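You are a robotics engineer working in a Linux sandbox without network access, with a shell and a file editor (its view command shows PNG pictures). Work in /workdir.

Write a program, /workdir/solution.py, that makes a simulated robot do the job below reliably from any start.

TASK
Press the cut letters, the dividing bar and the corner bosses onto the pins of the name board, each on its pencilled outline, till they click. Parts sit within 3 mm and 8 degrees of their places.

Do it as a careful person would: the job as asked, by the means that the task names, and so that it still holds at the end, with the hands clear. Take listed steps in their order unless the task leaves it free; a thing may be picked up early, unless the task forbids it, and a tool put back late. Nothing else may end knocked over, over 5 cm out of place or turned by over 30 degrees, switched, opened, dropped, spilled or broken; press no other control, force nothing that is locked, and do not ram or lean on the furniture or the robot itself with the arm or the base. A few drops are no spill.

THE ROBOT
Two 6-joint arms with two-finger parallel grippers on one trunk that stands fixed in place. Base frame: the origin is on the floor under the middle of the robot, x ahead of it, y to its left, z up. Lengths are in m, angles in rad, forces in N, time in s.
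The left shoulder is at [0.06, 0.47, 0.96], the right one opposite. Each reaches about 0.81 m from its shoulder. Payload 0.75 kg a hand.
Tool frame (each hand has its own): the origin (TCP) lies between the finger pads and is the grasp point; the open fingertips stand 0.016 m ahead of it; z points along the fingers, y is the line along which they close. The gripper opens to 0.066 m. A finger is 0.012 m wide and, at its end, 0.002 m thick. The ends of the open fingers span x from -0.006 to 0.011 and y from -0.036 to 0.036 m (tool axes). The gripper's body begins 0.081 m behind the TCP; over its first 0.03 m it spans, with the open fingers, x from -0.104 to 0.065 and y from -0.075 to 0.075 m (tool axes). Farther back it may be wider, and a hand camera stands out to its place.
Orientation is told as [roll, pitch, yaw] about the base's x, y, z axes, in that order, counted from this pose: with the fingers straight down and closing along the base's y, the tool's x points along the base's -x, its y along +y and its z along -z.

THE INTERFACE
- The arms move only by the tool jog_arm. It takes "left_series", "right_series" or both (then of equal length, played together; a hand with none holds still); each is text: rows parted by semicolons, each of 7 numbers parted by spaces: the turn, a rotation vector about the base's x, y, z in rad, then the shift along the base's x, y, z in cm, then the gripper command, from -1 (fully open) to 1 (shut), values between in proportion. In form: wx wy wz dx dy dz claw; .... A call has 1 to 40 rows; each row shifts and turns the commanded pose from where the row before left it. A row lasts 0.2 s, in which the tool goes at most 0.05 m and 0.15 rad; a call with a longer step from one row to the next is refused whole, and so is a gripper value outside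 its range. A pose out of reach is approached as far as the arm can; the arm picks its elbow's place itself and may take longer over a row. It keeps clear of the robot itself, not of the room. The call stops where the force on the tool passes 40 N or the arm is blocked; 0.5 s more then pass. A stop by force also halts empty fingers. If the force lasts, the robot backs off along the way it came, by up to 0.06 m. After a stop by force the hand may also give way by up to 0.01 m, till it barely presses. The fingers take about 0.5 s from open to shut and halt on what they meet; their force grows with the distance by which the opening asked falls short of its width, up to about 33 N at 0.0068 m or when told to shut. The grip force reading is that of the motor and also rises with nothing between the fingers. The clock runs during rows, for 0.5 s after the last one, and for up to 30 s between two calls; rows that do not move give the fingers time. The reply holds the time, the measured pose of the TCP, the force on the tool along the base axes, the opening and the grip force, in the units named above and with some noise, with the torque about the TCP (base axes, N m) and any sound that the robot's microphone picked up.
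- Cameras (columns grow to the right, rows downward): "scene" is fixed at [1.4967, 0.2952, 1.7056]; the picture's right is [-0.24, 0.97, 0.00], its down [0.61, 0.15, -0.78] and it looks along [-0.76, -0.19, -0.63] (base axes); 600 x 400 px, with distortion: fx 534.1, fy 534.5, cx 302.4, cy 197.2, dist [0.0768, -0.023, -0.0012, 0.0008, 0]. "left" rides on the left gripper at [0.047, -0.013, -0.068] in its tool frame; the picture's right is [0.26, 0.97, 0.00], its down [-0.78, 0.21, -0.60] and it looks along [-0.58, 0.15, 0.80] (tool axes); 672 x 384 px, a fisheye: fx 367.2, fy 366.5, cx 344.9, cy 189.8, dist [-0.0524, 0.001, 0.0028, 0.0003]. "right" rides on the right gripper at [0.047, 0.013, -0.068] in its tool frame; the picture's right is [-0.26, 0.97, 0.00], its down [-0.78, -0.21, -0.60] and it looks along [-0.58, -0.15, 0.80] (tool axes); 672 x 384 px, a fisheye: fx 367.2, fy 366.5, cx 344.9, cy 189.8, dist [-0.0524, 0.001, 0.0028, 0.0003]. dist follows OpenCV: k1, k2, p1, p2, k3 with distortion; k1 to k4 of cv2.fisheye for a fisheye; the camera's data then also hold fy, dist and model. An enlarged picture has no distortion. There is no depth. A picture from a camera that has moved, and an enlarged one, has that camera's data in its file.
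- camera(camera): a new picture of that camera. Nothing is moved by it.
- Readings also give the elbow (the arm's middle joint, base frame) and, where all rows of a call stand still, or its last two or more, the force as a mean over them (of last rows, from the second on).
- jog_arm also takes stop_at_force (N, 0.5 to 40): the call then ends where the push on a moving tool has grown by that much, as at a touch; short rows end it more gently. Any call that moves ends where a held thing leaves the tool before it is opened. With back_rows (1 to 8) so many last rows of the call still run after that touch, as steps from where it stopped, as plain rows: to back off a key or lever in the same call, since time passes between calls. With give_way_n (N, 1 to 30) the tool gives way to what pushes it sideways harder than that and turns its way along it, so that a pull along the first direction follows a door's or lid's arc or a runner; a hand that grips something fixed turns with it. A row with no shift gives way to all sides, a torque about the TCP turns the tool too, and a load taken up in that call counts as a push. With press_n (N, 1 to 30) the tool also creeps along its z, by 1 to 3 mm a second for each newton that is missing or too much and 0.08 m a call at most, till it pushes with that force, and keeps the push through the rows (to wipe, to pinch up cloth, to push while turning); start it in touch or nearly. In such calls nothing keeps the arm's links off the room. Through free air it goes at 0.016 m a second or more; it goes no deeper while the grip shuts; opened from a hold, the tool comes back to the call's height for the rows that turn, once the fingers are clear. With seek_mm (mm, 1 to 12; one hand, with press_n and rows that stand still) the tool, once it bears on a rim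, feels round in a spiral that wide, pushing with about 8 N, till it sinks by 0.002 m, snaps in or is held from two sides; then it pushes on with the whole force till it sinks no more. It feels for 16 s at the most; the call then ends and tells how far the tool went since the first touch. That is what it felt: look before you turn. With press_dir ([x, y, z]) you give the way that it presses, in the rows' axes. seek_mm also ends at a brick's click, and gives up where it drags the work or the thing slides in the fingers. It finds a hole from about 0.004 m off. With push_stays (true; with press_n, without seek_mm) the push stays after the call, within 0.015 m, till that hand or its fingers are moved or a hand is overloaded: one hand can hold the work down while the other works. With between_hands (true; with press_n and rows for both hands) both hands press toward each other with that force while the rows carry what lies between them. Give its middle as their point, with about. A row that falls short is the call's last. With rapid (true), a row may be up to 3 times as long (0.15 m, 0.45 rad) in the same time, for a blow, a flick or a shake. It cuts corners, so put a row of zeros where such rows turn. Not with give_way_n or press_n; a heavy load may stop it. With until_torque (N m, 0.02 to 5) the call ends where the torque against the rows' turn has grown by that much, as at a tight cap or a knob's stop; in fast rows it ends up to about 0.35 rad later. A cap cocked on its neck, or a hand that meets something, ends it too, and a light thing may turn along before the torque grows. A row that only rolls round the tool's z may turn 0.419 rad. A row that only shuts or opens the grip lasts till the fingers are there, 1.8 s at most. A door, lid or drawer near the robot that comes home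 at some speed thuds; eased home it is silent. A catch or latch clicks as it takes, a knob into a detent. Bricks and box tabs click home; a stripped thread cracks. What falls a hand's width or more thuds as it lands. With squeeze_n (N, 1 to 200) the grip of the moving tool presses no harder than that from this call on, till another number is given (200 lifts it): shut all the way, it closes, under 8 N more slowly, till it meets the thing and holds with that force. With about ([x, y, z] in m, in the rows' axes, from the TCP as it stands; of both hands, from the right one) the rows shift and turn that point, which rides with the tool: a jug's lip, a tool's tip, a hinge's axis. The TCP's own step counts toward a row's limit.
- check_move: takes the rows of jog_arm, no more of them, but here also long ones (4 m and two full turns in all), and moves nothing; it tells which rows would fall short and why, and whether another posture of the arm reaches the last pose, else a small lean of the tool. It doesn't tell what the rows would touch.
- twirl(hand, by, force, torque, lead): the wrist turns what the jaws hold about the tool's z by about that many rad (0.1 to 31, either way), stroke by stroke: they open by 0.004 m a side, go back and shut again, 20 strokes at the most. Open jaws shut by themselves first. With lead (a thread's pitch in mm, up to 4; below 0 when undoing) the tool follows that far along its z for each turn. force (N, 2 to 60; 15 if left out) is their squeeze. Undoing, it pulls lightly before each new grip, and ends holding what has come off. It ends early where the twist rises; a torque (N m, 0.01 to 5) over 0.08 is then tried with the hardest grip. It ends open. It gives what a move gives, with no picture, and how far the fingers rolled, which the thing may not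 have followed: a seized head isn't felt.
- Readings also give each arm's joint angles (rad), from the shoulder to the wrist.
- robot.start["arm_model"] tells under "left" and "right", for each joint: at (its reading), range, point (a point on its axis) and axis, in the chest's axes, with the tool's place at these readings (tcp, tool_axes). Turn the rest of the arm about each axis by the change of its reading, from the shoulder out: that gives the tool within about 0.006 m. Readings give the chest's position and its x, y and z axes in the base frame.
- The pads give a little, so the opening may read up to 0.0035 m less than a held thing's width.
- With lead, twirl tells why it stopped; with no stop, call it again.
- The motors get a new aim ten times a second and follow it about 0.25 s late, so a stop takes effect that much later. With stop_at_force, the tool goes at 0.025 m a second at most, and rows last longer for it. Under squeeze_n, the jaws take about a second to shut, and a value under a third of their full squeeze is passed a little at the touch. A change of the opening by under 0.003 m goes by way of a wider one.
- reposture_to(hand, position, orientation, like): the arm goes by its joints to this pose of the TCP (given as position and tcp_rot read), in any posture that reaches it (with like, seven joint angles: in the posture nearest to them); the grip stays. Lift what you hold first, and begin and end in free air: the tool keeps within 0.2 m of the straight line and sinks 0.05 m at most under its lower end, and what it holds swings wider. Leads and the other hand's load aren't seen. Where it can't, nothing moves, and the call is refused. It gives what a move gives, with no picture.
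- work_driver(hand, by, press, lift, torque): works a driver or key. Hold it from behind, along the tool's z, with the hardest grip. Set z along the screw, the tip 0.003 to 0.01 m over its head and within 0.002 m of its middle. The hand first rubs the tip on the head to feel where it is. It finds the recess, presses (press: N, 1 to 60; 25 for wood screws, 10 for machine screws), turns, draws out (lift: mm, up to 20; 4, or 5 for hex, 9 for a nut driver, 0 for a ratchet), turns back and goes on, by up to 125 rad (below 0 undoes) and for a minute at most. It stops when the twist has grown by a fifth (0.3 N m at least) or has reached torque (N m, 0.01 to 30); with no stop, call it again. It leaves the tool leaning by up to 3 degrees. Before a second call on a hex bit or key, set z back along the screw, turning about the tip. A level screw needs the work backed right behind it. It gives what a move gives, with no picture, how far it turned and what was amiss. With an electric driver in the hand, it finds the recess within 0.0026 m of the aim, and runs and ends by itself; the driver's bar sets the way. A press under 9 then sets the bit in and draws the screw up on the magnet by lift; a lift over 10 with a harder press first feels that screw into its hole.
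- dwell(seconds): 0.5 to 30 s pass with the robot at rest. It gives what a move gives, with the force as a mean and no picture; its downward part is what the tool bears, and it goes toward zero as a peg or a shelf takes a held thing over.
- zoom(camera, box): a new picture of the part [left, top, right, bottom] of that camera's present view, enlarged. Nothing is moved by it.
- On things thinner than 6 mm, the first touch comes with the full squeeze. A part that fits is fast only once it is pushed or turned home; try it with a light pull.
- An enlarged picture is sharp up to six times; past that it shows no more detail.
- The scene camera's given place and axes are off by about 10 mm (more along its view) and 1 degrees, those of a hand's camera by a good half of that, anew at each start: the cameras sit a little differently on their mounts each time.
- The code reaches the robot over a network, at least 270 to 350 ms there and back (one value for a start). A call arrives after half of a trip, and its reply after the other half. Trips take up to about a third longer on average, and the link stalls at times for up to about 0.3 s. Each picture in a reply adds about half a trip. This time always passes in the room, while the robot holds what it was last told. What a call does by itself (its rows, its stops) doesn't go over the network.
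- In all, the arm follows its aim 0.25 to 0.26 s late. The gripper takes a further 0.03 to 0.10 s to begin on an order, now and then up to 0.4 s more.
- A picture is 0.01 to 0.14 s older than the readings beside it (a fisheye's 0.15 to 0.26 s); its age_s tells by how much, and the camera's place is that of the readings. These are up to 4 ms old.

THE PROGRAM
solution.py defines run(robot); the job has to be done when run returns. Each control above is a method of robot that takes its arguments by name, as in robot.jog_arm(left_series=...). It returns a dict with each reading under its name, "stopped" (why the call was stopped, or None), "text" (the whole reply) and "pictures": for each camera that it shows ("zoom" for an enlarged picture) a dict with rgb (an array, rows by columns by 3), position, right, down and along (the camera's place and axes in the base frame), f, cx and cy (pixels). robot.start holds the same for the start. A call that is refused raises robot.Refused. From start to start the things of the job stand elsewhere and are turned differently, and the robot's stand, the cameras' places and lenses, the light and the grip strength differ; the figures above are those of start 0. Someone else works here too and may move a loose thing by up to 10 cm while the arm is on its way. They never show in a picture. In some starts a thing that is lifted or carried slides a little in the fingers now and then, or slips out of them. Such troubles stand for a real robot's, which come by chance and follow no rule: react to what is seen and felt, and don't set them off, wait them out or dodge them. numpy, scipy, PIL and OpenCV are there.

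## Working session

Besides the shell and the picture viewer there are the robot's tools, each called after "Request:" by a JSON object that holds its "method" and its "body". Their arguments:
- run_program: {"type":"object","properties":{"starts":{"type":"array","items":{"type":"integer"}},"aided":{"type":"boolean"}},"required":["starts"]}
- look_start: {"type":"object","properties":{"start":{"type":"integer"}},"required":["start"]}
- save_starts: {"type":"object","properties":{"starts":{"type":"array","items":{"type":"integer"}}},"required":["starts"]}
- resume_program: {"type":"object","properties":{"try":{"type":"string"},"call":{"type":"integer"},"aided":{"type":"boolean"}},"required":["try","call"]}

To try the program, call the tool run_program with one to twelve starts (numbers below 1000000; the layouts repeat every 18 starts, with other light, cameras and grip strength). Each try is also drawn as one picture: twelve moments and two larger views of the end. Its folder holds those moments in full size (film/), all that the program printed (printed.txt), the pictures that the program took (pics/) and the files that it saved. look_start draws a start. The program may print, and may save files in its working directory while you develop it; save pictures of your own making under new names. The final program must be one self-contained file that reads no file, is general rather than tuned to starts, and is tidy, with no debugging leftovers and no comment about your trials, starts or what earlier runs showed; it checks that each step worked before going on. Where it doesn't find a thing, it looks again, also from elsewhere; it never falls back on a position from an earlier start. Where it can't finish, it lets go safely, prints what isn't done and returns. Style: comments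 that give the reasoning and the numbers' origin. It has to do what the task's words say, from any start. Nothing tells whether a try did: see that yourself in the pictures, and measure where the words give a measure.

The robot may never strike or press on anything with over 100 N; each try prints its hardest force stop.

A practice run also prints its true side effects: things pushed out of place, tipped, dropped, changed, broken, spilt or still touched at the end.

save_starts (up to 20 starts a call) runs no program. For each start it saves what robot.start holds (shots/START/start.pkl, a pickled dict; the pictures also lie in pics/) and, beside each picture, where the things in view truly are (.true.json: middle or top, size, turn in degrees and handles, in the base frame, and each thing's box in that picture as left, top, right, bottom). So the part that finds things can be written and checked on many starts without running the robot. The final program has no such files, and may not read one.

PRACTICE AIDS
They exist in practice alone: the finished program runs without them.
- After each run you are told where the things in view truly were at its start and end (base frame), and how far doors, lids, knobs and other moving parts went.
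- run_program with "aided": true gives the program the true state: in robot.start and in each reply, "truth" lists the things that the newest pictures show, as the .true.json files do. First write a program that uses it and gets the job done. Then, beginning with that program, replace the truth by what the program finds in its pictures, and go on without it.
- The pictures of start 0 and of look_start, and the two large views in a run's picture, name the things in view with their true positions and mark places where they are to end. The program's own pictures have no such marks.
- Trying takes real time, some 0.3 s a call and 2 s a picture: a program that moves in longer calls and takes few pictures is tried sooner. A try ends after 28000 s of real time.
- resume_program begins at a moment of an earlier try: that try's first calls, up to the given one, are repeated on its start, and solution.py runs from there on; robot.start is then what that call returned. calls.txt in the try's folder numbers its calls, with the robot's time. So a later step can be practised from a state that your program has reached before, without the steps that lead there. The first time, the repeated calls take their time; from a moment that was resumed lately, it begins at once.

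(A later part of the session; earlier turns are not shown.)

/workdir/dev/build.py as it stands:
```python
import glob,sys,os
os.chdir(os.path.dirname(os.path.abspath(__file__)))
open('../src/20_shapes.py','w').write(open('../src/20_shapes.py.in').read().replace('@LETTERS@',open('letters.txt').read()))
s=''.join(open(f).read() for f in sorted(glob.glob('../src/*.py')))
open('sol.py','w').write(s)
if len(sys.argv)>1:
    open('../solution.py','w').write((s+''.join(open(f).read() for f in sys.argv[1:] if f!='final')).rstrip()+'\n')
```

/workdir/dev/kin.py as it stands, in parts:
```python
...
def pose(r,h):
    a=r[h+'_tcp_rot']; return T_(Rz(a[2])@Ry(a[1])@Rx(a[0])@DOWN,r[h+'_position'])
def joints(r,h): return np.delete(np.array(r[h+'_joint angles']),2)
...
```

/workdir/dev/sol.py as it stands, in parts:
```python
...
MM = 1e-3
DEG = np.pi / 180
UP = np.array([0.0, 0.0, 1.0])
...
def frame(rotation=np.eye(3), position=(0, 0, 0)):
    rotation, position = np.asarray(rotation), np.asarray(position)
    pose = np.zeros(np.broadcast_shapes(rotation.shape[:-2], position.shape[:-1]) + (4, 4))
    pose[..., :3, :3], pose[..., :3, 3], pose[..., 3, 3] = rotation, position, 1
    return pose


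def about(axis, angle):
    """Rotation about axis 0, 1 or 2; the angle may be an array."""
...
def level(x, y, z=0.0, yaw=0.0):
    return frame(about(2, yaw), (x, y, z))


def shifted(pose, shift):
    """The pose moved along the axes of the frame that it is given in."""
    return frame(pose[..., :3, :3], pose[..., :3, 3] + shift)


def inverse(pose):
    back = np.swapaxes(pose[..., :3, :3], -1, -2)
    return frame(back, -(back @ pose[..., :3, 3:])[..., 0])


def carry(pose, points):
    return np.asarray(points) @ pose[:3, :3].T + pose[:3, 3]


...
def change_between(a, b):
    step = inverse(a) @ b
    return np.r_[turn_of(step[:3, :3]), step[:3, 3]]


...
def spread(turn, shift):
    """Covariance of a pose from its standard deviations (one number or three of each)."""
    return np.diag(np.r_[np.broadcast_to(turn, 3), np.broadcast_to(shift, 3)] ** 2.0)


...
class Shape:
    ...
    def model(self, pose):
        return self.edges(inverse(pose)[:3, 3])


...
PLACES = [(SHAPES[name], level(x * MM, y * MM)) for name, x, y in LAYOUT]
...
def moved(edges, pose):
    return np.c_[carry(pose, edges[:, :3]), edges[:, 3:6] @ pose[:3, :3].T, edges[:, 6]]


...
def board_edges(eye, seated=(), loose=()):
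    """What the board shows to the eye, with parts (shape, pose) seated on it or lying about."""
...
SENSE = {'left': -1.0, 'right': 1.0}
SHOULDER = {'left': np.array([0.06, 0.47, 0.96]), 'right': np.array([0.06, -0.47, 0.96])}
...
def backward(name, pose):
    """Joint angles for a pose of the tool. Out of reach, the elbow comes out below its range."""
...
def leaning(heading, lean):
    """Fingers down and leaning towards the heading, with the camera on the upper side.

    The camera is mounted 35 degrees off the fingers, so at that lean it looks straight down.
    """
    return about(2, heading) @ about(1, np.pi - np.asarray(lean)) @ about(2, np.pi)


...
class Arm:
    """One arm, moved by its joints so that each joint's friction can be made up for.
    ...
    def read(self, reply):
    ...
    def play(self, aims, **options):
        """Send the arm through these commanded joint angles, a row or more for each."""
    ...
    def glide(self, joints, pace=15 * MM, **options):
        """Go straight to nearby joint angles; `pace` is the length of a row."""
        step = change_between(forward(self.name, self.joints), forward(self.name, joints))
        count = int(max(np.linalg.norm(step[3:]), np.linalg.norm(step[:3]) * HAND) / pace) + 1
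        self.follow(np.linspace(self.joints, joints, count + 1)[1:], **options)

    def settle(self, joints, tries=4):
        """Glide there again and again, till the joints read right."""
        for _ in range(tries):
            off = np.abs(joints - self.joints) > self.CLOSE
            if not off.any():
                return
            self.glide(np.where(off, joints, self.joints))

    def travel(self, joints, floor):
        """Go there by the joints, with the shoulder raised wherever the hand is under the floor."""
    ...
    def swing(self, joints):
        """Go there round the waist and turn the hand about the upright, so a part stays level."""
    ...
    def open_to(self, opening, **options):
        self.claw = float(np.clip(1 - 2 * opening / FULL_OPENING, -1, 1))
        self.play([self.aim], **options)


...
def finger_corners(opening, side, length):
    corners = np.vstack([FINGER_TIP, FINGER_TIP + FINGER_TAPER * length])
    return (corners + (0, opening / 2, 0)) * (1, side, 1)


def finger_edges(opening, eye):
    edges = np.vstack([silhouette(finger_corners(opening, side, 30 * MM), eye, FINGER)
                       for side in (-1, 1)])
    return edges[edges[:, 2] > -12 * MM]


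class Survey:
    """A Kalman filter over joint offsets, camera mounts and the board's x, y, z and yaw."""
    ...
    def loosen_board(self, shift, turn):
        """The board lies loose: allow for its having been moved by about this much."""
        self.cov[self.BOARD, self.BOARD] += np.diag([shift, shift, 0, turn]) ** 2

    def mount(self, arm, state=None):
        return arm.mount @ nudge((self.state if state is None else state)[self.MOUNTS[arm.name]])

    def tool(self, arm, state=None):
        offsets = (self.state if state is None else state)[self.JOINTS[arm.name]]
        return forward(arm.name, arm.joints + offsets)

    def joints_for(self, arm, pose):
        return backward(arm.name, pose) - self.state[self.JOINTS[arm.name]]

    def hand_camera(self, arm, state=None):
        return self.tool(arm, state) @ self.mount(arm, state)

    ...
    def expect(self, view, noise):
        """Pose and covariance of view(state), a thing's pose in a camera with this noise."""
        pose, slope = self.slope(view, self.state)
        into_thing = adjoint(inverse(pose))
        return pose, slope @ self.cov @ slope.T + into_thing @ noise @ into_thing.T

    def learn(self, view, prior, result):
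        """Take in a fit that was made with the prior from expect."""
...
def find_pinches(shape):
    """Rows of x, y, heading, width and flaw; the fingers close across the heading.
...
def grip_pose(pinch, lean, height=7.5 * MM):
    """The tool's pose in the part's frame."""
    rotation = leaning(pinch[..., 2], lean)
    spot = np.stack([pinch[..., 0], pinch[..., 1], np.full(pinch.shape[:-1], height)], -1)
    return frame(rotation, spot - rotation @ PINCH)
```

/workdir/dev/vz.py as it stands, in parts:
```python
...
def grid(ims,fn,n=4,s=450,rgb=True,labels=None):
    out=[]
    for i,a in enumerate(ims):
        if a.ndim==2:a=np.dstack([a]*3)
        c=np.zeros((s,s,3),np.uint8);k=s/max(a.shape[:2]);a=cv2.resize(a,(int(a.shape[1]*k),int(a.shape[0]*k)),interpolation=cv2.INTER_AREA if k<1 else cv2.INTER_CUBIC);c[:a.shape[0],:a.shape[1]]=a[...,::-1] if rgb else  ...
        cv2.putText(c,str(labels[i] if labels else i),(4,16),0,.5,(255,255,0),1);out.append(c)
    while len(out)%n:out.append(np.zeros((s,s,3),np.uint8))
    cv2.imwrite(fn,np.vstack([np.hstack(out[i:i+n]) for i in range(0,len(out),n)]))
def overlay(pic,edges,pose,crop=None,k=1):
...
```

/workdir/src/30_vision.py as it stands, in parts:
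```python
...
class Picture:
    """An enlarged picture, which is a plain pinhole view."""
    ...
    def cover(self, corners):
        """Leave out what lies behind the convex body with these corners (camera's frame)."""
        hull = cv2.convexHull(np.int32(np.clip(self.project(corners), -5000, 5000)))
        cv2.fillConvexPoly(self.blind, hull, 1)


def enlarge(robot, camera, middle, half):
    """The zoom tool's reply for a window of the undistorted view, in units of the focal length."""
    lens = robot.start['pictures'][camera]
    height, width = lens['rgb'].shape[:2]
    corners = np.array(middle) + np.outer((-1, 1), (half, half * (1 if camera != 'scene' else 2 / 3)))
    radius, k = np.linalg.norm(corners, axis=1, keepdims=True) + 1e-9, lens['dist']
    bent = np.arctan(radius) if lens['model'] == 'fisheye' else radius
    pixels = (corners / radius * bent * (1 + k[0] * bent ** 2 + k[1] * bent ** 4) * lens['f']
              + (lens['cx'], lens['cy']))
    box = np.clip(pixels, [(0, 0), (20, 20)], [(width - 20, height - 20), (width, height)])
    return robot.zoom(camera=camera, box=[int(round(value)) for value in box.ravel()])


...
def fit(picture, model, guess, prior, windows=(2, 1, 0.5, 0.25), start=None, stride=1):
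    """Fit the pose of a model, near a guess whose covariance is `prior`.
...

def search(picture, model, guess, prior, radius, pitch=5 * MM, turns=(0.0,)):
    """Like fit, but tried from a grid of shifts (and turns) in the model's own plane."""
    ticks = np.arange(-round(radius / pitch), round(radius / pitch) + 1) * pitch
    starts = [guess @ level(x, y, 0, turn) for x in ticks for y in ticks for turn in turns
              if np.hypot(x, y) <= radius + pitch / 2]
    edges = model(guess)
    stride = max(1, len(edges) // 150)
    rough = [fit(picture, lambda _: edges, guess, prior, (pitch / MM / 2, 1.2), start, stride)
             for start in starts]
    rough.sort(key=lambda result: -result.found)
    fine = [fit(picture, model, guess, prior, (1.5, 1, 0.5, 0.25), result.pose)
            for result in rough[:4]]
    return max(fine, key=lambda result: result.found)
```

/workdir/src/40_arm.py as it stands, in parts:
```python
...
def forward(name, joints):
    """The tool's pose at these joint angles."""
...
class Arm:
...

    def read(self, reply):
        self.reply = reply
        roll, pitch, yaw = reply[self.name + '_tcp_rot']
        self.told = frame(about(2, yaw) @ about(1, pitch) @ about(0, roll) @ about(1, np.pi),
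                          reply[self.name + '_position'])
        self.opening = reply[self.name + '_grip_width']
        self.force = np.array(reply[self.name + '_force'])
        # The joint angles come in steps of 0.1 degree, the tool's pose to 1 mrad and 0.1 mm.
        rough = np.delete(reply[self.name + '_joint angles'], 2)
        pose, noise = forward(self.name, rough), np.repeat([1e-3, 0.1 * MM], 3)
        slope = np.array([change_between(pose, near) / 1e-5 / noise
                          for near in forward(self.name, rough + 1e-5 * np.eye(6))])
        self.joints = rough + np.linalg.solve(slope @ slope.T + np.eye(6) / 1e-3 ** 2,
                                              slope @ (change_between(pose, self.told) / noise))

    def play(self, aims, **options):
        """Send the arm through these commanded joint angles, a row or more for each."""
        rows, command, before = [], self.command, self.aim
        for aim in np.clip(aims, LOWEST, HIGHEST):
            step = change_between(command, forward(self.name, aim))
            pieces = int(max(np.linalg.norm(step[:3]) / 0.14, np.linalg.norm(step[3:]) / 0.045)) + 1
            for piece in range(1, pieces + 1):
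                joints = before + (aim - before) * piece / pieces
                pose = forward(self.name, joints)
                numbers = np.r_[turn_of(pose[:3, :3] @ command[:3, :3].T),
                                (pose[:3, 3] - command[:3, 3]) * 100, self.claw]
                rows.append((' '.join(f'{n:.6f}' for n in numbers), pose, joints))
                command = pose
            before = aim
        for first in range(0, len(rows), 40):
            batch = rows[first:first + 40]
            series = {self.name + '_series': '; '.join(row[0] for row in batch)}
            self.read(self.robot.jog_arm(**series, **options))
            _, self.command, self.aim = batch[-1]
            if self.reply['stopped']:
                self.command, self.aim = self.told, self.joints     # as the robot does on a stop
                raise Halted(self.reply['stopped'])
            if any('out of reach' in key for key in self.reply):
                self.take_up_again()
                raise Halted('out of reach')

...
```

View /workdir/v/a.png

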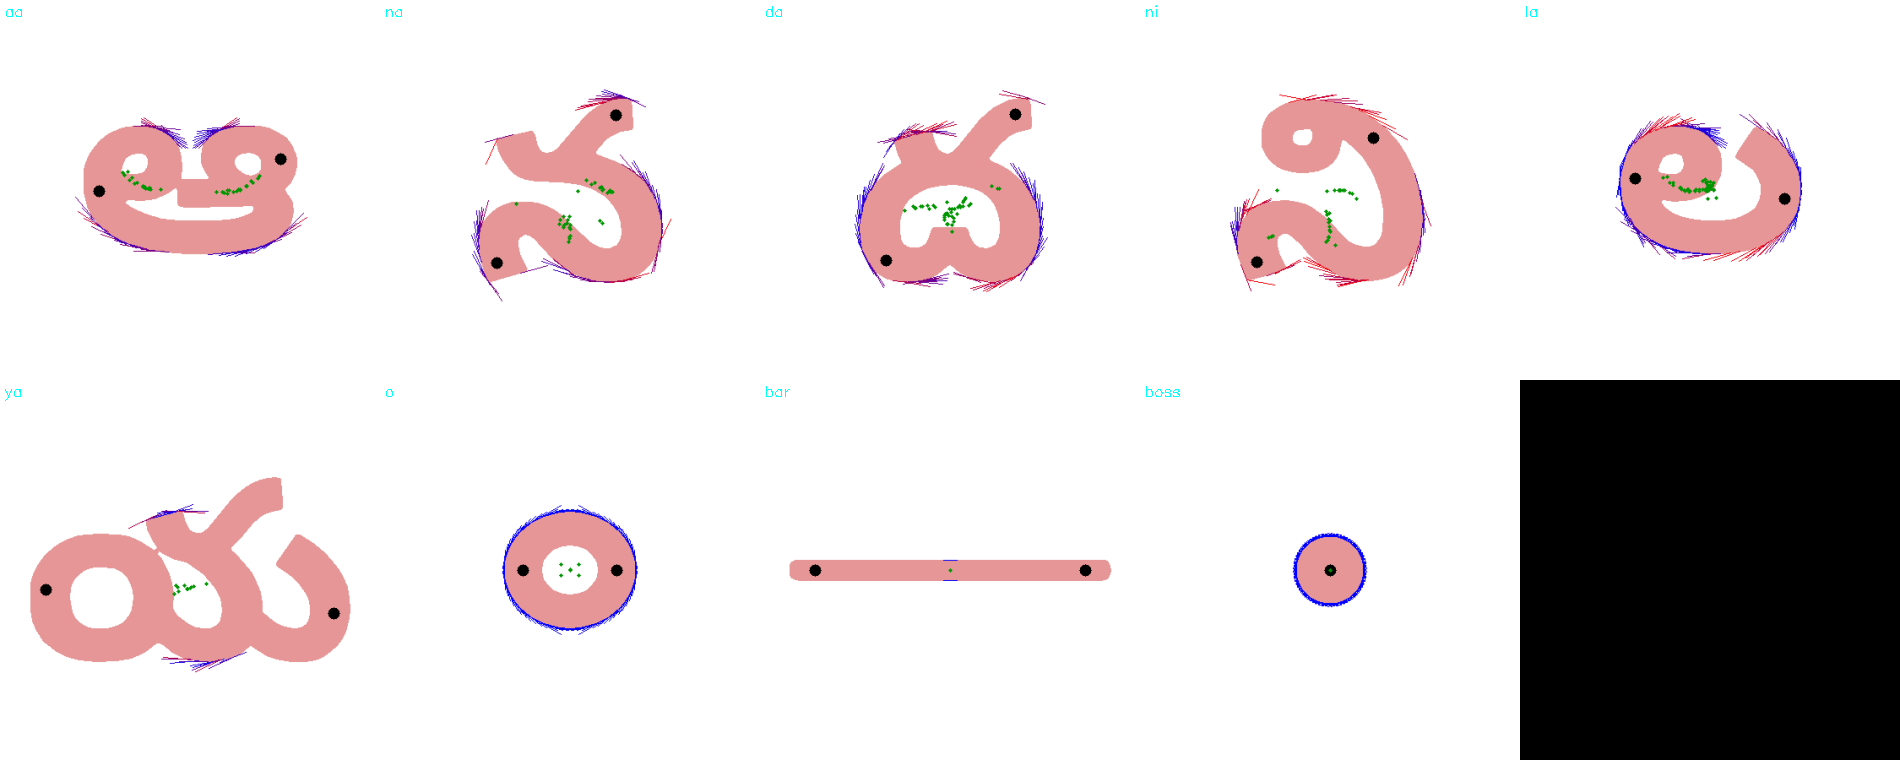

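```bash
cd /workdir/dev && cat > x_base.py <<'E'
import pickle,time
np.set_printoptions(suppress=True,linewidth=220,precision=2)
LOG=[]
def c6(c): return np.r_[c[:3]/DEG,c[3:]/MM]
class X:
    def __init__(s,robot):
        s.robot=robot;s.arms={n:Arm(robot,n) for n in SENSE};s.sv=Survey();s.seated=[];s.n=0
        s.tr=robot.start['truth'];b=s.tr[0]
        s.sv.state[30:34]=(*b['centre'][:2],.752,b['yaw']*DEG);s.sv.cov[30:34,30:34]=np.diag([.002,.002,.001,.01])**2
    def park(s,a):
        a.travel(np.array([-.3,-.55,2.0,0,1.6,a.joints[5]*0]),.9)
    def pic(s,a,half=.62,mid=(0,-.05),tag=''):
        r=enlarge(s.robot,a.name,mid,half);a.read(r);d=r['pictures']['zoom'];p=Picture(d)
        back=inverse(s.sv.mount(a))
        for side in(-1,1):p.cover(carry(back,finger_corners(a.opening-1*MM,side,65*MM)))
        LOG.append(dict(tag=tag,arm=a.name,pic=d,joints=a.joints,opening=a.opening,state=s.sv.state.copy(),cov=s.sv.cov.copy(),mount=a.mount,told=a.told,fits=[]))
        return p
    def fingers(s,a,p):
        view=lambda x:inverse(s.sv.mount(a,x));g,P=s.sv.expect(view,spread(.1*DEG,.15*MM))
        blind=p.blind;p.blind=blind*0
        m=lambda pose:finger_edges(a.opening,inverse(pose)[:3,3])
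        if P[3,3]>(1.5*MM)**2:f=max((search(p,m,g,P,.009,.003,start=g@level(0,0,z*MM)) for z in(-6,0,6)),key=lambda f:f.found)
        else:f=fit(p,m,g,P)
        print(' fingers %.2f'%f.share,c6(change_between(g,f.pose)));p.blind=blind*0
        if f.share>.5:s.sv.learn(view,P,f)
        for side in(-1,1):p.cover(carry(inverse(s.sv.mount(a)),finger_corners(a.opening-1*MM,side,65*MM)))
        LOG[-1]['fits'].append((m(f.pose),f.pose))
    def board(s,a,p,radius=0,loose=()):
        view=lambda x:inverse(s.sv.hand_camera(a,x))@s.sv.board(x);g,P=s.sv.expect(view,spread(.12*DEG,.4*MM))
        m=lambda pose:board_edges(inverse(pose)[:3,3],s.seated,[(sh,inverse(pose)@T) for sh,T in loose])
        f=search(p,m,g,P,radius) if radius else fit(p,m,g,P,(3,2,1,.5,.25))
        print(' board %.2f %d'%(f.share,f.found),c6(change_between(inverse(g),inverse(f.pose))))
        if f.share>.4:s.sv.learn(view,P,f)
        LOG[-1]['fits'].append((m(f.pose),f.pose))
        return f
    def calibrate(s,a):
        B=s.sv.board();sg=-SENSE[a.name];sh=SHOULDER[a.name]
        for k,(phi,lean,op) in enumerate([(.6,30,26),(-.7,38,46),(1.6,15,14)]):
            v=B[:2,3]-sh[:2];r=np.linalg.norm(v);hd=np.arctan2(v[1],v[0])
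            for rr in np.arange(r-.02,.3,-.01):
                T=frame(leaning(hd+sg*phi,lean*DEG),(*(sh[:2]+v/r*rr),B[2,3]+.07));q=s.sv.joints_for(a,T)
                if q[2]>.6:break
            a.claw=1-2*op/66;a.travel(q,B[2,3]+.05)
            p=s.pic(a,.7,tag='cal');s.fingers(a,p);s.board(a,p,.02 if k==0 else .01)
        print(s.sv.state[:30]*1e3)
    def options(s,a,sh,P,H):
        pin=find_pinches(sh);best=None
        for lean in np.arange(15,42,3)*DEG:
            G=grip_pose(pin,lean)
            q1=backward(a.name,P@G);q2=backward(a.name,H@G)
            ok=np.all([(q[:,2]>.6)&(abs(q[:,5])<2.9)&(q[:,4]>.35)&(q[:,4]<2)&(abs(q[:,3])<2) for q in(q1,q2)],0)
            c=np.where(ok,pin[:,4]+abs(lean/DEG-30)/10+(q1[:,5]*q2[:,5]<0)*2,99);i=c.argmin()
            if best is None or c[i]<best[0]:best=(c[i],pin[i],lean,G[i])
        return best
    def goto(s,a,T,tries=4):
        a.settle(s.sv.joints_for(a,T),tries);e=change_between(T,s.sv.tool(a))
        print('  at',T[:3,:3]@e[:3]/DEG,T[:3,:3]@e[3:]/MM,'t',a.reply['time'],'slack',a.slack*1e3,'sag',a.sag*1e3)
    def see(s,a,p,sh,pose,prior,radius):
        C=s.sv.hand_camera(a);g=inverse(C)@pose
        f=search(p,sh.model,g,prior,radius) if radius else fit(p,sh.model,g,prior)
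        print(' part %s %.2f'%(sh.name,f.share),c6(change_between(g,f.pose)));LOG[-1]['fits'].append((sh.model(f.pose),f.pose))
        return f
    def pick(s,a,sh,P,pin,G):
        a.claw=-1;T=shifted(P@G,.035*UP);a.travel(s.sv.joints_for(a,T),.79)
        p=s.pic(a,1.2 if sh.name=='bar' else .62,tag='pick');f=s.see(a,p,sh,P,spread([.7*DEG,.7*DEG,3*DEG] if sh.name!='boss' else .1*DEG,[.005,.005,.001]),.01)
        P=s.sv.hand_camera(a)@f.pose;a.claw=1-2*(pin[3]+.014)/.066
        s.goto(a,shifted(P@G,.014*UP),2);s.goto(a,P@G)
        before=s.sv.tool(a);a.open_to(0);print('  grip',a.opening,pin[3],a.reply[a.name+'_finger_force'],a.reply['time'])
        held=inverse(s.sv.tool(a))@P
        a.glide(s.sv.joints_for(a,shifted(P@G,.045*UP)));print('  lifted',a.opening)
        return held
    def measure(s,a,sh,held,home,first=False):
        p=s.pic(a,1.2 if sh.name=='bar' else .62,tag='place')
        f=s.see(a,p,sh,s.sv.tool(a)@held,spread(2*DEG if sh.name!='boss' else .2*DEG,[.002,.002,.002 if sh.name!='boss' else .0005]),0)
        held=s.sv.mount(a)@f.pose;b=s.board(a,p,loose=[(sh,f.pose)])
        rel=inverse(b.pose@home)@f.pose;print(' REL',c6(change_between(np.eye(4),rel)))
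        return held,s.sv.hand_camera(a)@b.pose@home,rel
    def truth(s,a,i):
        for t in a.reply.get('truth',[]):
            if np.linalg.norm(np.array(t['centre'][:2])-s.sv.tool(a)[:2,3])<.04 or 'board' in t['name']:print('   T',t['name'],t['centre'],t['yaw'],t['tilt'],t['foot_top_z'])
    def say(s,a):
        print('   extra',{k:v for k,v in a.reply.items() if not k.startswith(('left_','right_','chest','left j','right j')) and k not in('text','truth','pictures','time','stopped')})
def run(robot):
    t0=time.time()
    try:main(robot)
    finally:
        pickle.dump(LOG,open('D.pkl','wb'));print('real',time.time()-t0)
E
cat > x1.py <<'E'
def main(robot):
    s=X(robot);a=s.arms['left'];s.park(s.arms['right']);s.calibrate(a)
    done=0
    for i in (8,6,2,7):
        sh,home=PLACES[i-1];t=s.tr[i];P=level(*t['centre'][:2],.74,t['yaw']*DEG)
        c,pin,lean,G=s.options(a,sh,P,s.sv.board()@home);print('PART',i,sh.name,c,pin*1e3,lean/DEG)
        if c>50:continue
        held=s.pick(a,sh,P,pin,G)
        H=s.sv.board()@home;a.swing(s.sv.joints_for(a,shifted(H,.035*UP)@inverse(held)))
        s.goto(a,shifted(H,.015*UP)@inverse(held),2)
        for k in range(2):
            held,H,rel=s.measure(a,sh,held,home);s.goto(a,shifted(H,.012*UP)@inverse(held))
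        held,H,rel=s.measure(a,sh,held,home)
        q0=a.joints.copy();
        for z in (10,8,6,4,2,0,-2,-5,-9,-14,-20):
            q=s.sv.joints_for(a,shifted(H,z*MM*UP)@inverse(held));aim=q+np.sign(q-q0)*a.slack-a.sag
            a.play([aim,aim]);print('  z',z,c6(change_between(H,s.sv.tool(a)@held)),a.force,a.opening);s.say(a)
            if z in(4,-20):s.measure(a,sh,held,home);s.truth(a,i)
        a.play([a.joints-a.sag]*2);a.open_to(pin[3]+.006);a.glide(s.sv.joints_for(a,shifted(s.sv.tool(a),.035*UP)))
        p=s.pic(a,tag='after');f=s.see(a,p,sh,H,spread(3*DEG,.005),.005);b=s.board(a,p,loose=[(sh,f.pose)]);print(' FINAL',c6(change_between(b.pose@home,f.pose)));s.truth(a,i)
        s.sv.loosen_board(.002,.01);s.seated.append((sh,home));done+=1
        if done==2:break
E
python3 - <<'E'
s=open('../src/30_vision.py').read()
s=s.replace("pitch=5 * MM, turns=(0.0,)):","pitch=5 * MM, turns=(0.0,), start=None):")
s=s.replace("""    starts = [guess @ level(x, y, 0, turn) for x""","""    middle = guess if start is None else start
    starts = [middle @ level(x, y, 0, turn) for x""")
s=s.replace("(pitch / MM / 2, 1.2), start, stride)\n             for start in starts]","(pitch / MM / 2, 1.2), pose, stride)\n             for pose in starts]")
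open('../src/30_vision.py','w').write(s)
E
python3 build.py x_base.py x1.py; python3 - <<'E'
import json
for s in range(18):
    t=json.load(open(f'/workdir/shots/{s}/pics/000_scene.true.json'))['things'];print(s,t[0]['centre'],t[0]['yaw'],len(t))
E
```

```text
0 [0.557, 0.036, 0.75] -90.0 14
1 [0.564, 0.143, 0.75] -89.0 16
2 [0.515, 0.134, 0.75] -87.0 15
3 [0.424, 0.184, 0.75] -93.0 16
4 [0.577, 0.097, 0.75] -94.0 14
5 [0.51, 0.082, 0.75] -95.0 14
6 [0.513, 0.095, 0.75] -86.0 14
7 [0.503, 0.079, 0.75] 94.0 16
8 [0.535, 0.09, 0.75] -90.0 14
9 [0.51, 0.095, 0.75] -82.0 14
10 [0.451, 0.17, 0.75] -93.0 16
11 [0.551, 0.123, 0.75] -88.0 14
12 [0.443, 0.145, 0.75] -89.0 16
13 [0.517, 0.097, 0.75] -91.0 14
14 [0.466, 0.135, 0.75] -90.0 16
15 [0.583, 0.083, 0.75] -94.0 14
16 [0.52, 0.137, 0.75] -85.0 16
17 [0.466, 0.184, 0.75] -93.0 14
```

Request:
{"method": "run_program", "body": {"starts": [17], "aided": true}}

```text
start 17: the program crashed; ended at 14 s after 3 calls; force stops 0; side effects: none; picture: runs/008_start17/film.png
truly, at the start (base frame, m): name board middle [0.466, 0.184, 0.75], turned -93.0 degrees; cut letter middle [0.455, -0.115, 0.746], turned -96.0 degrees; cut letter middle [0.484, 0.491, 0.746], turned -116.0 degrees; cut letter middle [0.366, -0.078, 0.746], turned -106.0 degrees; cut letter middle [0.451, -0.038, 0.746], turned -98.0 degrees; cut letter middle [0.625, 0.046, 0.746], turned -106.0 degrees; cut letter middle [0.38, 0.559, 0.746], turned 140.0 degrees; cut letter middle [0.475, 0.606, 0.746], turned -49.0 degrees; cut letter middle [0.371, 0.489, 0.746], turned -55.0 degrees; dividing bar middle [0.496, -0.26, 0.746], turned 174.0 degrees; corner boss middle [0.532, -0.011, 0.748], turned 164.0 degrees; corner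 boss middle [0.591, -0.16, 0.748], turned 105.0 degrees; corner boss middle [0.498, 0.382, 0.748], turned -165.0 degrees; corner boss middle [0.466, 0.422, 0.748], turned -84.0 degrees
truly, at the end (base frame, m): name board middle [0.466, 0.184, 0.75], turned -93.0 degrees; cut letter middle [0.455, -0.115, 0.746], turned -96.0 degrees; cut letter middle [0.484, 0.491, 0.746], turned -116.0 degrees; cut letter middle [0.366, -0.078, 0.746], turned -106.0 degrees; cut letter middle [0.451, -0.038, 0.746], turned -98.0 degrees; cut letter middle [0.625, 0.046, 0.746], turned -106.0 degrees; cut letter middle [0.38, 0.559, 0.746], turned 140.0 degrees; cut letter middle [0.475, 0.606, 0.746], turned -49.0 degrees; cut letter middle [0.371, 0.489, 0.746], turned -55.0 degrees; dividing bar middle [0.496, -0.26, 0.746], turned 174.0 degrees; corner boss middle [0.532, -0.011, 0.748], turned 164.0 degrees; corner boss middle [0.591, -0.16, 0.748], turned 105.0 degrees; corner boss middle [0.498, 0.382, 0.748], turned -165.0 degrees; corner boss middle [0.466, 0.422, 0.748], turned -84.0 degrees; paper weight middle [0.715, 0.215, 0.763], turned 90.0 degrees; set square middle [0.643, 0.376, 0.741], turned 102.0 degrees
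real 8.447264432907104
Traceback (most recent call last):
  File "solution.py", line 986, in run
    try:main(robot)
        ~~~~^^^^^^^
  File "solution.py", line 990, in main
    s=X(robot);a=s.arms['left'];s.park(s.arms['right']);s.calibrate(a)
                                                        ~~~~~~~~~~~^^^
  File "solution.py", line 945, in calibrate
    p=s.pic(a,.7,tag='cal');s.fingers(a,p);s.board(a,p,.02 if k==0 else .01)
  File "solution.py", line 914, in pic
    r=enlarge(s.robot,a.name,mid,half);a.read(r);d=r['pictures']['zoom'];p=Picture(d)
                                       ~~~~~~^^^
  File "solution.py", line 656, in read
    roll, pitch, yaw = reply[self.name + '_tcp_rot']
                       ~~~~~^^^^^^^^^^^^^^^^^^^^^^^^
KeyError: 'left_tcp_rot'
```

```bash
cd /workdir && python3 - <<'E'
s=open('src/40_arm.py').read()
a=s.index("    def read(self, reply):");b=s.index("    def play(")
s=s[:a]+'''    def read(self, reply):
        self.reply = reply
        self.opening = reply[self.name + '_grip_width']
        self.force = np.array(reply[self.name + '_force'])
        self.joints = np.delete(reply[self.name + '_joint angles'], 2)
        roll, pitch, yaw = reply[self.name + '_tcp_rot']
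        self.refine(frame(about(2, yaw) @ about(1, pitch) @ about(0, roll) @ about(1, np.pi),
                          reply[self.name + '_position']))

    def refine(self, told):
        """The joint angles come in steps of 0.1 degree, the tool's pose to 1 mrad and 0.1 mm."""
        pose, noise = forward(self.name, self.joints), np.repeat([1e-3, 0.1 * MM], 3)
        slope = np.array([change_between(pose, near) / 1e-5 / noise
                          for near in forward(self.name, self.joints + 1e-5 * np.eye(6))])
        self.told = told
        self.joints = self.joints + np.linalg.solve(slope @ slope.T + np.eye(6) / 1.5e-3 ** 2,
                                                    slope @ (change_between(pose, told) / noise))

'''+s[b:]
open('src/40_arm.py','w').write(s)
s=open('dev/x_base.py').read()
s=s.replace("a.read(r);d=r['pictures']['zoom'];p=Picture(d)","d=r['pictures']['zoom'];p=Picture(d);a.refine(p.told@inverse(a.mount))")
open('dev/x_base.py','w').write(s)
E
cd dev; python3 build.py x_base.py x1.py
```

```text
(no output)
```

Request:
{"method": "run_program", "body": {"starts": [17], "aided": true}}

```text
start 17: the program ran to its end; ended at 162 s after 91 calls; force stops 0; side effects: none; picture: runs/009_start17/film.png
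truly, at the start (base frame, m): name board middle [0.466, 0.184, 0.75], turned -93.0 degrees; cut letter middle [0.455, -0.115, 0.746], turned -96.0 degrees; cut letter middle [0.484, 0.491, 0.746], turned -116.0 degrees; cut letter middle [0.366, -0.078, 0.746], turned -106.0 degrees; cut letter middle [0.451, -0.038, 0.746], turned -98.0 degrees; cut letter middle [0.625, 0.046, 0.746], turned -106.0 degrees; cut letter middle [0.38, 0.559, 0.746], turned 140.0 degrees; cut letter middle [0.475, 0.606, 0.746], turned -49.0 degrees; cut letter middle [0.371, 0.489, 0.746], turned -55.0 degrees; dividing bar middle [0.496, -0.26, 0.746], turned 174.0 degrees; corner boss middle [0.532, -0.011, 0.748], turned 164.0 degrees; corner boss middle [0.591, -0.16, 0.748], turned 105.0 degrees; corner boss middle [0.498, 0.382, 0.748], turned -165.0 degrees; corner boss middle [0.466, 0.422, 0.748], turned -84.0 degrees
truly, at the end (base frame, m): name board middle [0.469, 0.171, 0.75], turned -92.0 degrees; cut letter middle [0.455, -0.115, 0.746], turned -96.0 degrees; cut letter middle [0.484, 0.491, 0.746], turned -116.0 degrees; cut letter middle [0.366, -0.078, 0.746], turned -106.0 degrees; cut letter middle [0.451, -0.038, 0.746], turned -98.0 degrees; cut letter middle [0.625, 0.046, 0.746], turned -106.0 degrees; cut letter middle [0.415, 0.472, 0.746], turned 141.0 degrees; cut letter middle [0.475, 0.606, 0.746], turned -49.0 degrees; cut letter middle [0.423, 0.057, 0.763], turned -90.0 degrees; dividing bar middle [0.496, -0.26, 0.746], turned 174.0 degrees; corner boss middle [0.532, -0.011, 0.748], turned 164.0 degrees; corner boss middle [0.591, -0.16, 0.748], turned 105.0 degrees; corner boss middle [0.498, 0.382, 0.748], turned -165.0 degrees; corner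 boss middle [0.466, 0.422, 0.748], turned -84.0 degrees; set square middle [0.643, 0.376, 0.741], turned 102.0 degrees; paper weight middle [0.715, 0.215, 0.763], turned 90.0 degrees
truly, parts that move: clip jaw turns from 0 (shut) to 40 (open) degrees: -0 at the start, -0 to -0 on the way, -0 at the end
92.49]
  grip 0.0001 0.05047241826688778 25.8 116.7
  lifted 0.0001
  at [-0.18  0.2  -0.1 ] [ 0.25 -2.26 -0.37] t 127.6 slack [ 0.49 16.28  6.48  0.76  1.01  3.6 ] sag [ -1.92  -0.85  32.94  -8.75 -19.63  -0.75]
 part la 0.03 [-0.41 -0.38  0.38 -1.36  3.59  0.61]
 board 0.94 359 [ 0.19 -0.1  -0.05  0.92 -1.86 -0.23]
 REL [-0.72 -0.76  0.3   1.55  1.27 15.37]
  at [ 0.04 -0.41  0.18] [ 2.46 -1.28  2.95] t 134.2 slack [ 0.49 17.45  5.44  1.07  0.85  3.6 ] sag [ -3.26   2.36  25.05   1.09 -14.38  -1.46]
 part la 0.04 [-0.35 -1.32 -1.32 -2.69  2.7  -0.08]
 board 0.93 379 [ 0.14 -0.03  0.01  0.    0.03 -0.28]
 REL [-0.06 -1.26 -1.21 -1.35  5.04 14.43]
  at [-0.37 -0.09 -0.12] [ 0.6  -0.7  -0.76] t 140.7 slack [ 0.49 17.59  5.46  1.07  1.19  2.52] sag [ -1.08   5.13  24.28   0.76 -17.46   1.02]
 part la 0.06 [-0.04 -0.8  -3.49  0.26  3.15 -1.92]
 board 0.91 323 [ 0.08 -0.02  0.01 -0.19 -0.   -0.22]
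 REL [ 0.09 -1.18 -3.64  1.56  3.66  9.17]
  z 10 [-0.05  0.32 -0.58 -0.97  0.26 10.76] [10.7 -5.4 -4.1] 0.0001
   extra {}
  z 8 [ 0.06  0.28 -0.53 -0.94  0.43 10.46] [ 9.9 -5.5 -3.6] 0.0001
   extra {}
  z 6 [ 0.18  0.2  -0.47 -0.72  0.78 10.38] [ 5.4 -2.5 -1.1] 0.0001
   extra {}
  z 4 [ 0.48  0.16 -0.45 -0.43  1.41  9.88] [ 8.3 -4.8 -2.1] 0.0001
   extra {}
 part la 0.08 [ 0.33 -0.5  -3.99  1.01  2.11 -2.15]
 board 0.92 293 [ 0.04 -0.03 -0.02 -0.32 -0.11 -0.  ]
 REL [ 0.78 -0.37 -4.41  1.02  3.17  7.48]
   T name board [0.466, 0.183, 0.75] -93.0 0 [0.74, 0.761]
  z 2 [ 0.61  0.11 -0.33 -0.32  1.56  9.35] [ 6.3 -2.7 -0.4] 0.0001
   extra {}
  z 0 [ 0.07  0.27 -0.24 -1.24 -0.86  0.3 ] [-1.5  0.9  2.2] 0.0001
   extra {}
  z -2 [-0.17  0.31 -0.23 -1.41 -1.85 -1.1 ] [ 0.  -0.3  2.2] 0.0001
   extra {}
  z -5 [-0.22  0.36 -0.16 -1.31 -2.26 -3.31] [-1.1 -0.2  1.6] 0.0001
   extra {}
  z -9 [-0.26  0.35 -0.26 -1.39 -2.48 -4.82] [-4.7  2.8  7.8] 0.0001
   extra {}
  z -14 [-0.32  0.18 -0.25 -1.33 -2.41 -4.92] [-5.6  4.7 15.9] 0.0001
   extra {}
  z -20 [-0.32  0.01 -0.17 -1.18 -2.06 -5.02] [-9.9  7.8 22.7] 0.0001
   extra {}
 part la 0.07 [-0.91 -0.76 -0.29  0.69  3.02 -1.49]
 board 0.92 228 [ 0.07  0.    0.05  0.07 -0.27 -0.16]
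 REL [-1.27 -0.76 -0.52 -0.27  0.34 -6.59]
   T name board [0.466, 0.183, 0.75] -93.0 0 [0.74, 0.761]
 part la 0.11 [ -2.07   4.21   0.7   12.17   3.25 -14.83]
 board 0.32 342 [ 0.11  0.07  0.94  2.67 -1.86  0.38]
 FINAL [ -2.34   4.35  -0.18  10.34  -0.3  -15.16]
   T name board [0.469, 0.171, 0.75] -92.0 0 [0.74, 0.761]
real 121.23532509803772
```

```bash
cd /workdir && head -95 runs/009_start17/printed.txt | cut -c1-200; cat > dev/show.py <<'E'
import sys,pickle,glob
from sol import *;from vz import *
d=glob.glob('../runs/%03d_*'%int(sys.argv[1]))[0];L=pickle.load(open(d+'/D.pkl','rb'))
sel=eval(sys.argv[2]) if len(sys.argv)>2 else range(len(L));n=int(sys.argv[3]) if len(sys.argv)>3 else 5
ims=[];lab=[]
for i in sel:
    if i>=len(L):break
    l=L[i];p=Picture(l['pic'])
    E=[moved(e,T) for e,T in l['fits']]
    ims.append(overlay(p,np.vstack(E) if E else np.zeros((0,7)),np.eye(4)));lab.append('%d %s'%(i,l['tag']))
grid(ims,'../v/a.png',n,min(672,1900//n),labels=lab)
E
cd dev; python3 show.py 9
```

```text
 fingers 0.99 [ 0.37  0.27 -0.01  2.19  3.9   3.73]
 board 0.96 1474 [-0.28  1.83 -1.86 -1.94 -1.9  -0.25]
 fingers 0.98 [ 0.06  0.03  0.03  0.48 -0.16 -0.91]
 board 0.96 1717 [-0.58  0.56  0.32  2.52 -1.08  0.96]
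 fingers 0.93 [ 0.22 -0.01  0.13 -0.15 -0.04  0.18]
 board 0.95 1353 [-0.03 -0.09 -0.03 -0.74 -2.1  -0.05]
[ -2.92  -1.55  -3.58   5.74   3.36  28.96   0.     0.     0.     0.     0.     0.   -11.6   10.56   2.52  -5.17   1.78  -1.53   0.     0.     0.     0.     0.     0.     0.     0.     0.     0.     0
PART 8 o 3.5527136788047437e-16 [   0.     0.  1570.8   37.1    0. ] 29.999999999999996
 part o 0.87 [-0.28 -0.87 -0.41  0.08 -1.07 -0.23]
  at [-0.18 -0.71 -0.46] [ 1.92 -1.83 -0.13] t 48.9 slack [ 1.8  19.   10.    5.    6.36  5.  ] sag [  -1.38  -13.14    0.82  113.15  -20.86 -120.88]
  at [-0.27 -0.64 -0.47] [ 3.71 -2.76  1.98] t 54.8 slack [ 0.25 16.9   5.28  1.8   6.36  2.48] sag [   0.42  -18.09   -3.85  113.27  -27.43 -120.73]
  grip 0.0357 0.0371 32.8 56.6
  lifted 0.0357
  at [-0.04  0.58  0.06] [-0.7   1.88 -2.28] t 66.3 slack [ 0.35 16.9   7.4   1.8   3.82  2.48] sag [ -1.68  19.96  -9.21  51.36  20.83 -39.55]
 part o 0.63 [ 0.45 -1.84  0.04  6.54  0.8  -0.63]
 board 0.94 291 [ 0.07  0.29  0.08 -0.16  1.56  0.16]
 REL [ 0.03 -1.93  0.2   3.68 -0.89 11.81]
  at [ 0.3  -0.06 -0.02] [ 0.4   1.67 -1.02] t 72.8 slack [ 0.49 16.9   7.89  1.8   1.95  3.16] sag [ -4.55  13.89  -5.3   43.53  21.44 -40.9 ]
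 part o 0.61 [ 0.1   0.69 -0.08 -0.16  0.01  0.08]
 board 0.91 282 [ 0.02  0.09  0.05 -0.15  0.44  0.17]
 REL [ 0.16  1.01 -0.1  -2.43  0.79 11.1 ]
  at [ 0.28 -0.14 -0.07] [0.53 0.34 1.66] t 79.2 slack [ 0.49 16.9   6.92  0.39  2.81  1.89] sag [ -0.03  15.3  -10.78  47.9   22.55 -49.69]
 part o 0.59 [ 0.16 -0.54 -0.1   0.1   0.03 -0.06]
 board 0.94 307 [ 0.04  0.1   0.05 -0.08  0.06  0.26]
 REL [ 0.37 -0.31 -0.12 -0.64  1.48 13.62]
  z 10 [ 0.2  -0.08 -0.12 -1.02  0.83 11.15] [-3.3  6.9  2. ] 0.0357
   extra {}
  z 8 [ 0.11  0.35  0.4  -2.94  0.5   8.02] [-3.3  7.6  1.8] 0.0357
   extra {}
  z 6 [ 0.3   0.07  0.47 -0.81  1.99  8.04] [-4.9  8.   4.8] 0.0357
   extra {}
  z 4 [ 0.39 -0.51  0.21  1.85  2.56  7.59] [-2.3  2.   5.1] 0.0357
   extra {}
 part o 0.64 [-0.45 -0.14  0.18  0.03 -0.07  0.04]
 board 0.90 285 [0.05 0.08 0.01 0.02 0.11 0.05]
 REL [-0.01 -0.65  0.44  1.59  2.99  7.88]
   T name board [0.466, 0.183, 0.75] -93.0 0 [0.74, 0.761]
   T cut letter [0.406, 0.076, 0.767] -92.0 2 [0.761, 0.774]
  z 2 [ 0.51 -0.66  0.02  2.85  2.99  7.74] [-1.   1.3  6.6] 0.0357
   extra {}
  z 0 [ 0.56 -0.73 -0.07  3.28  3.31  7.65] [-2.   3.2  8. ] 0.0357
   extra {}
  z -2 [ 0.7  -0.86 -0.14  3.82  3.71  7.58] [-3.9  4.8 10.7] 0.0357
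   extra {}
  z -5 [ 0.99 -1.08  0.03  4.25  4.76  6.73] [-1.7  3.1 11.1] 0.0357
   extra {}
  z -9 [ 1.25 -1.13 -0.22  4.51  6.26  5.75] [-2.6  4.8 13.7] 0.0357
   extra {}
  z -14 [ 1.54 -1.4  -0.25  5.32  8.54  2.57] [ 0.4  3.  13.4] 0.0357
   extra {}
  z -20 [ 1.83 -1.73  0.07  5.96  9.69  1.94] [-3.4  7.6 19.3] 0.0357
   extra {}
 part o 0.25 [-10.22  -1.17  -3.88   0.95  -1.04  -5.09]
 board 0.87 279 [ 0.04  0.09  0.01 -0.21  0.4   0.15]
 REL [-8.26 -2.81 -4.01  6.48  9.28 -2.99]
   T name board [0.466, 0.183, 0.75] -93.0 0 [0.74, 0.761]
   T cut letter [0.412, 0.072, 0.763] -93.0 23 [0.751, 0.776]
 part o 0.45 [-0.4  -7.37  5.4   6.19 10.27  1.06]
 board 0.93 465 [ 0.01  0.    0.03 -0.31  0.01  0.05]
 FINAL [-0.44 -7.3   5.36  5.61  9.95  1.06]
   T name board [0.466, 0.183, 0.75] -93.0 0 [0.74, 0.761]
   T cut letter [0.412, 0.072, 0.763] -90.0 19 [0.75, 0.777]
PART 6 la 2.004678512154239 [   0.2     0.39 4886.92   50.47    4.68] 29.999999999999996
 part la 0.03 [  0.18   0.14  -0.72 -19.38   1.65  -0.03]
  at [-0.64 -0.21 -0.06] [ 2.15  0.21 -0.08] t 109.3 slack [ 0.49 16.72  6.92  0.54  2.81  1.89] sag [ -13.68   -7.04   -7.04   96.84   -6.26 -107.47]
  at [ 0.08 -0.3   0.15] [1.11 0.64 1.7 ] t 115.3 slack [ 0.49 16.28  6.48  0.76  2.81  2.57] sag [ -4.88  -7.91  -3.55  81.43  -4.15 -92.49]
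  grip 0.0001 0.05047241826688778 25.8 116.7
  lifted 0.0001
  at [-0.18  0.2  -0.1 ] [ 0.25 -2.26 -0.37] t 127.6 slack [ 0.49 16.28  6.48  0.76  1.01  3.6 ] sag [ -1.92  -0.85  32.94  -8.75 -19.63  -0.75]
 part la 0.03 [-0.41 -0.38  0.38 -1.36  3.59  0.61]
 board 0.94 359 [ 0.19 -0.1  -0.05  0.92 -1.86 -0.23]
 REL [-0.72 -0.76  0.3   1.55  1.27 15.37]
  at [ 0.04 -0.41  0.18] [ 2.46 -1.28  2.95] t 134.2 slack [ 0.49 17.45  5.44  1.07  0.85  3.6 ] sag [ -3.26   2.36  25.05   1.09 -14.38  -1.46]
 part la 0.04 [-0.35 -1.32 -1.32 -2.69  2.7  -0.08]
 board 0.93 379 [ 0.14 -0.03  0.01  0.    0.03 -0.28]
 REL [-0.06 -1.26 -1.21 -1.35  5.04 14.43]
  at [-0.37 -0.09 -0.12] [ 0.6  -0.7  -0.76] t 140.7 slack [ 0.49 17.59  5.46  1.07  1.19  2.52] sag [ -1.08   5.13  24.28   0.76 -17.46   1.02]
 part la 0.06 [-0.04 -0.8  -3.49  0.26  3.15 -1.92]
 board 0.91 323 [ 0.08 -0.02  0.01 -0.19 -0.   -0.22]
 REL [ 0.09 -1.18 -3.64  1.56  3.66  9.17]
  z 10 [-0.05  0.32 -0.58 -0.97  0.26 10.76] [10.7 -5.4 -4.1] 0.0001
   extra {}
  z 8 [ 0.06  0.28 -0.53 -0.94  0.43 10.46] [ 9.9 -5.5 -3.6] 0.0001
   extra {}
  z 6 [ 0.18  0.2  -0.47 -0.72  0.78 10.38] [ 5.4 -2.5 -1.1] 0.0001
   extra {}
  z 4 [ 0.48  0.16 -0.45 -0.43  1.41  9.88] [ 8.3 -4.8 -2.1] 0.0001
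   extra {}
 part la 0.08 [ 0.33 -0.5  -3.99  1.01  2.11 -2.15]
 board 0.92 293 [ 0.04 -0.03 -0.02 -0.32 -0.11 -0.  ]
 REL [ 0.78 -0.37 -4.41  1.02  3.17  7.48]
   T name board [0.466, 0.183, 0.75] -93.0 0 [0.74, 0.761]
  z 2 [ 0.61  0.11 -0.33 -0.32  1.56  9.35] [ 6.3 -2.7 -0.4] 0.0001
   extra {}
  z 0 [ 0.07  0.27 -0.24 -1.24 -0.86  0.3 ] [-1.5  0.9  2.2] 0.0001
```

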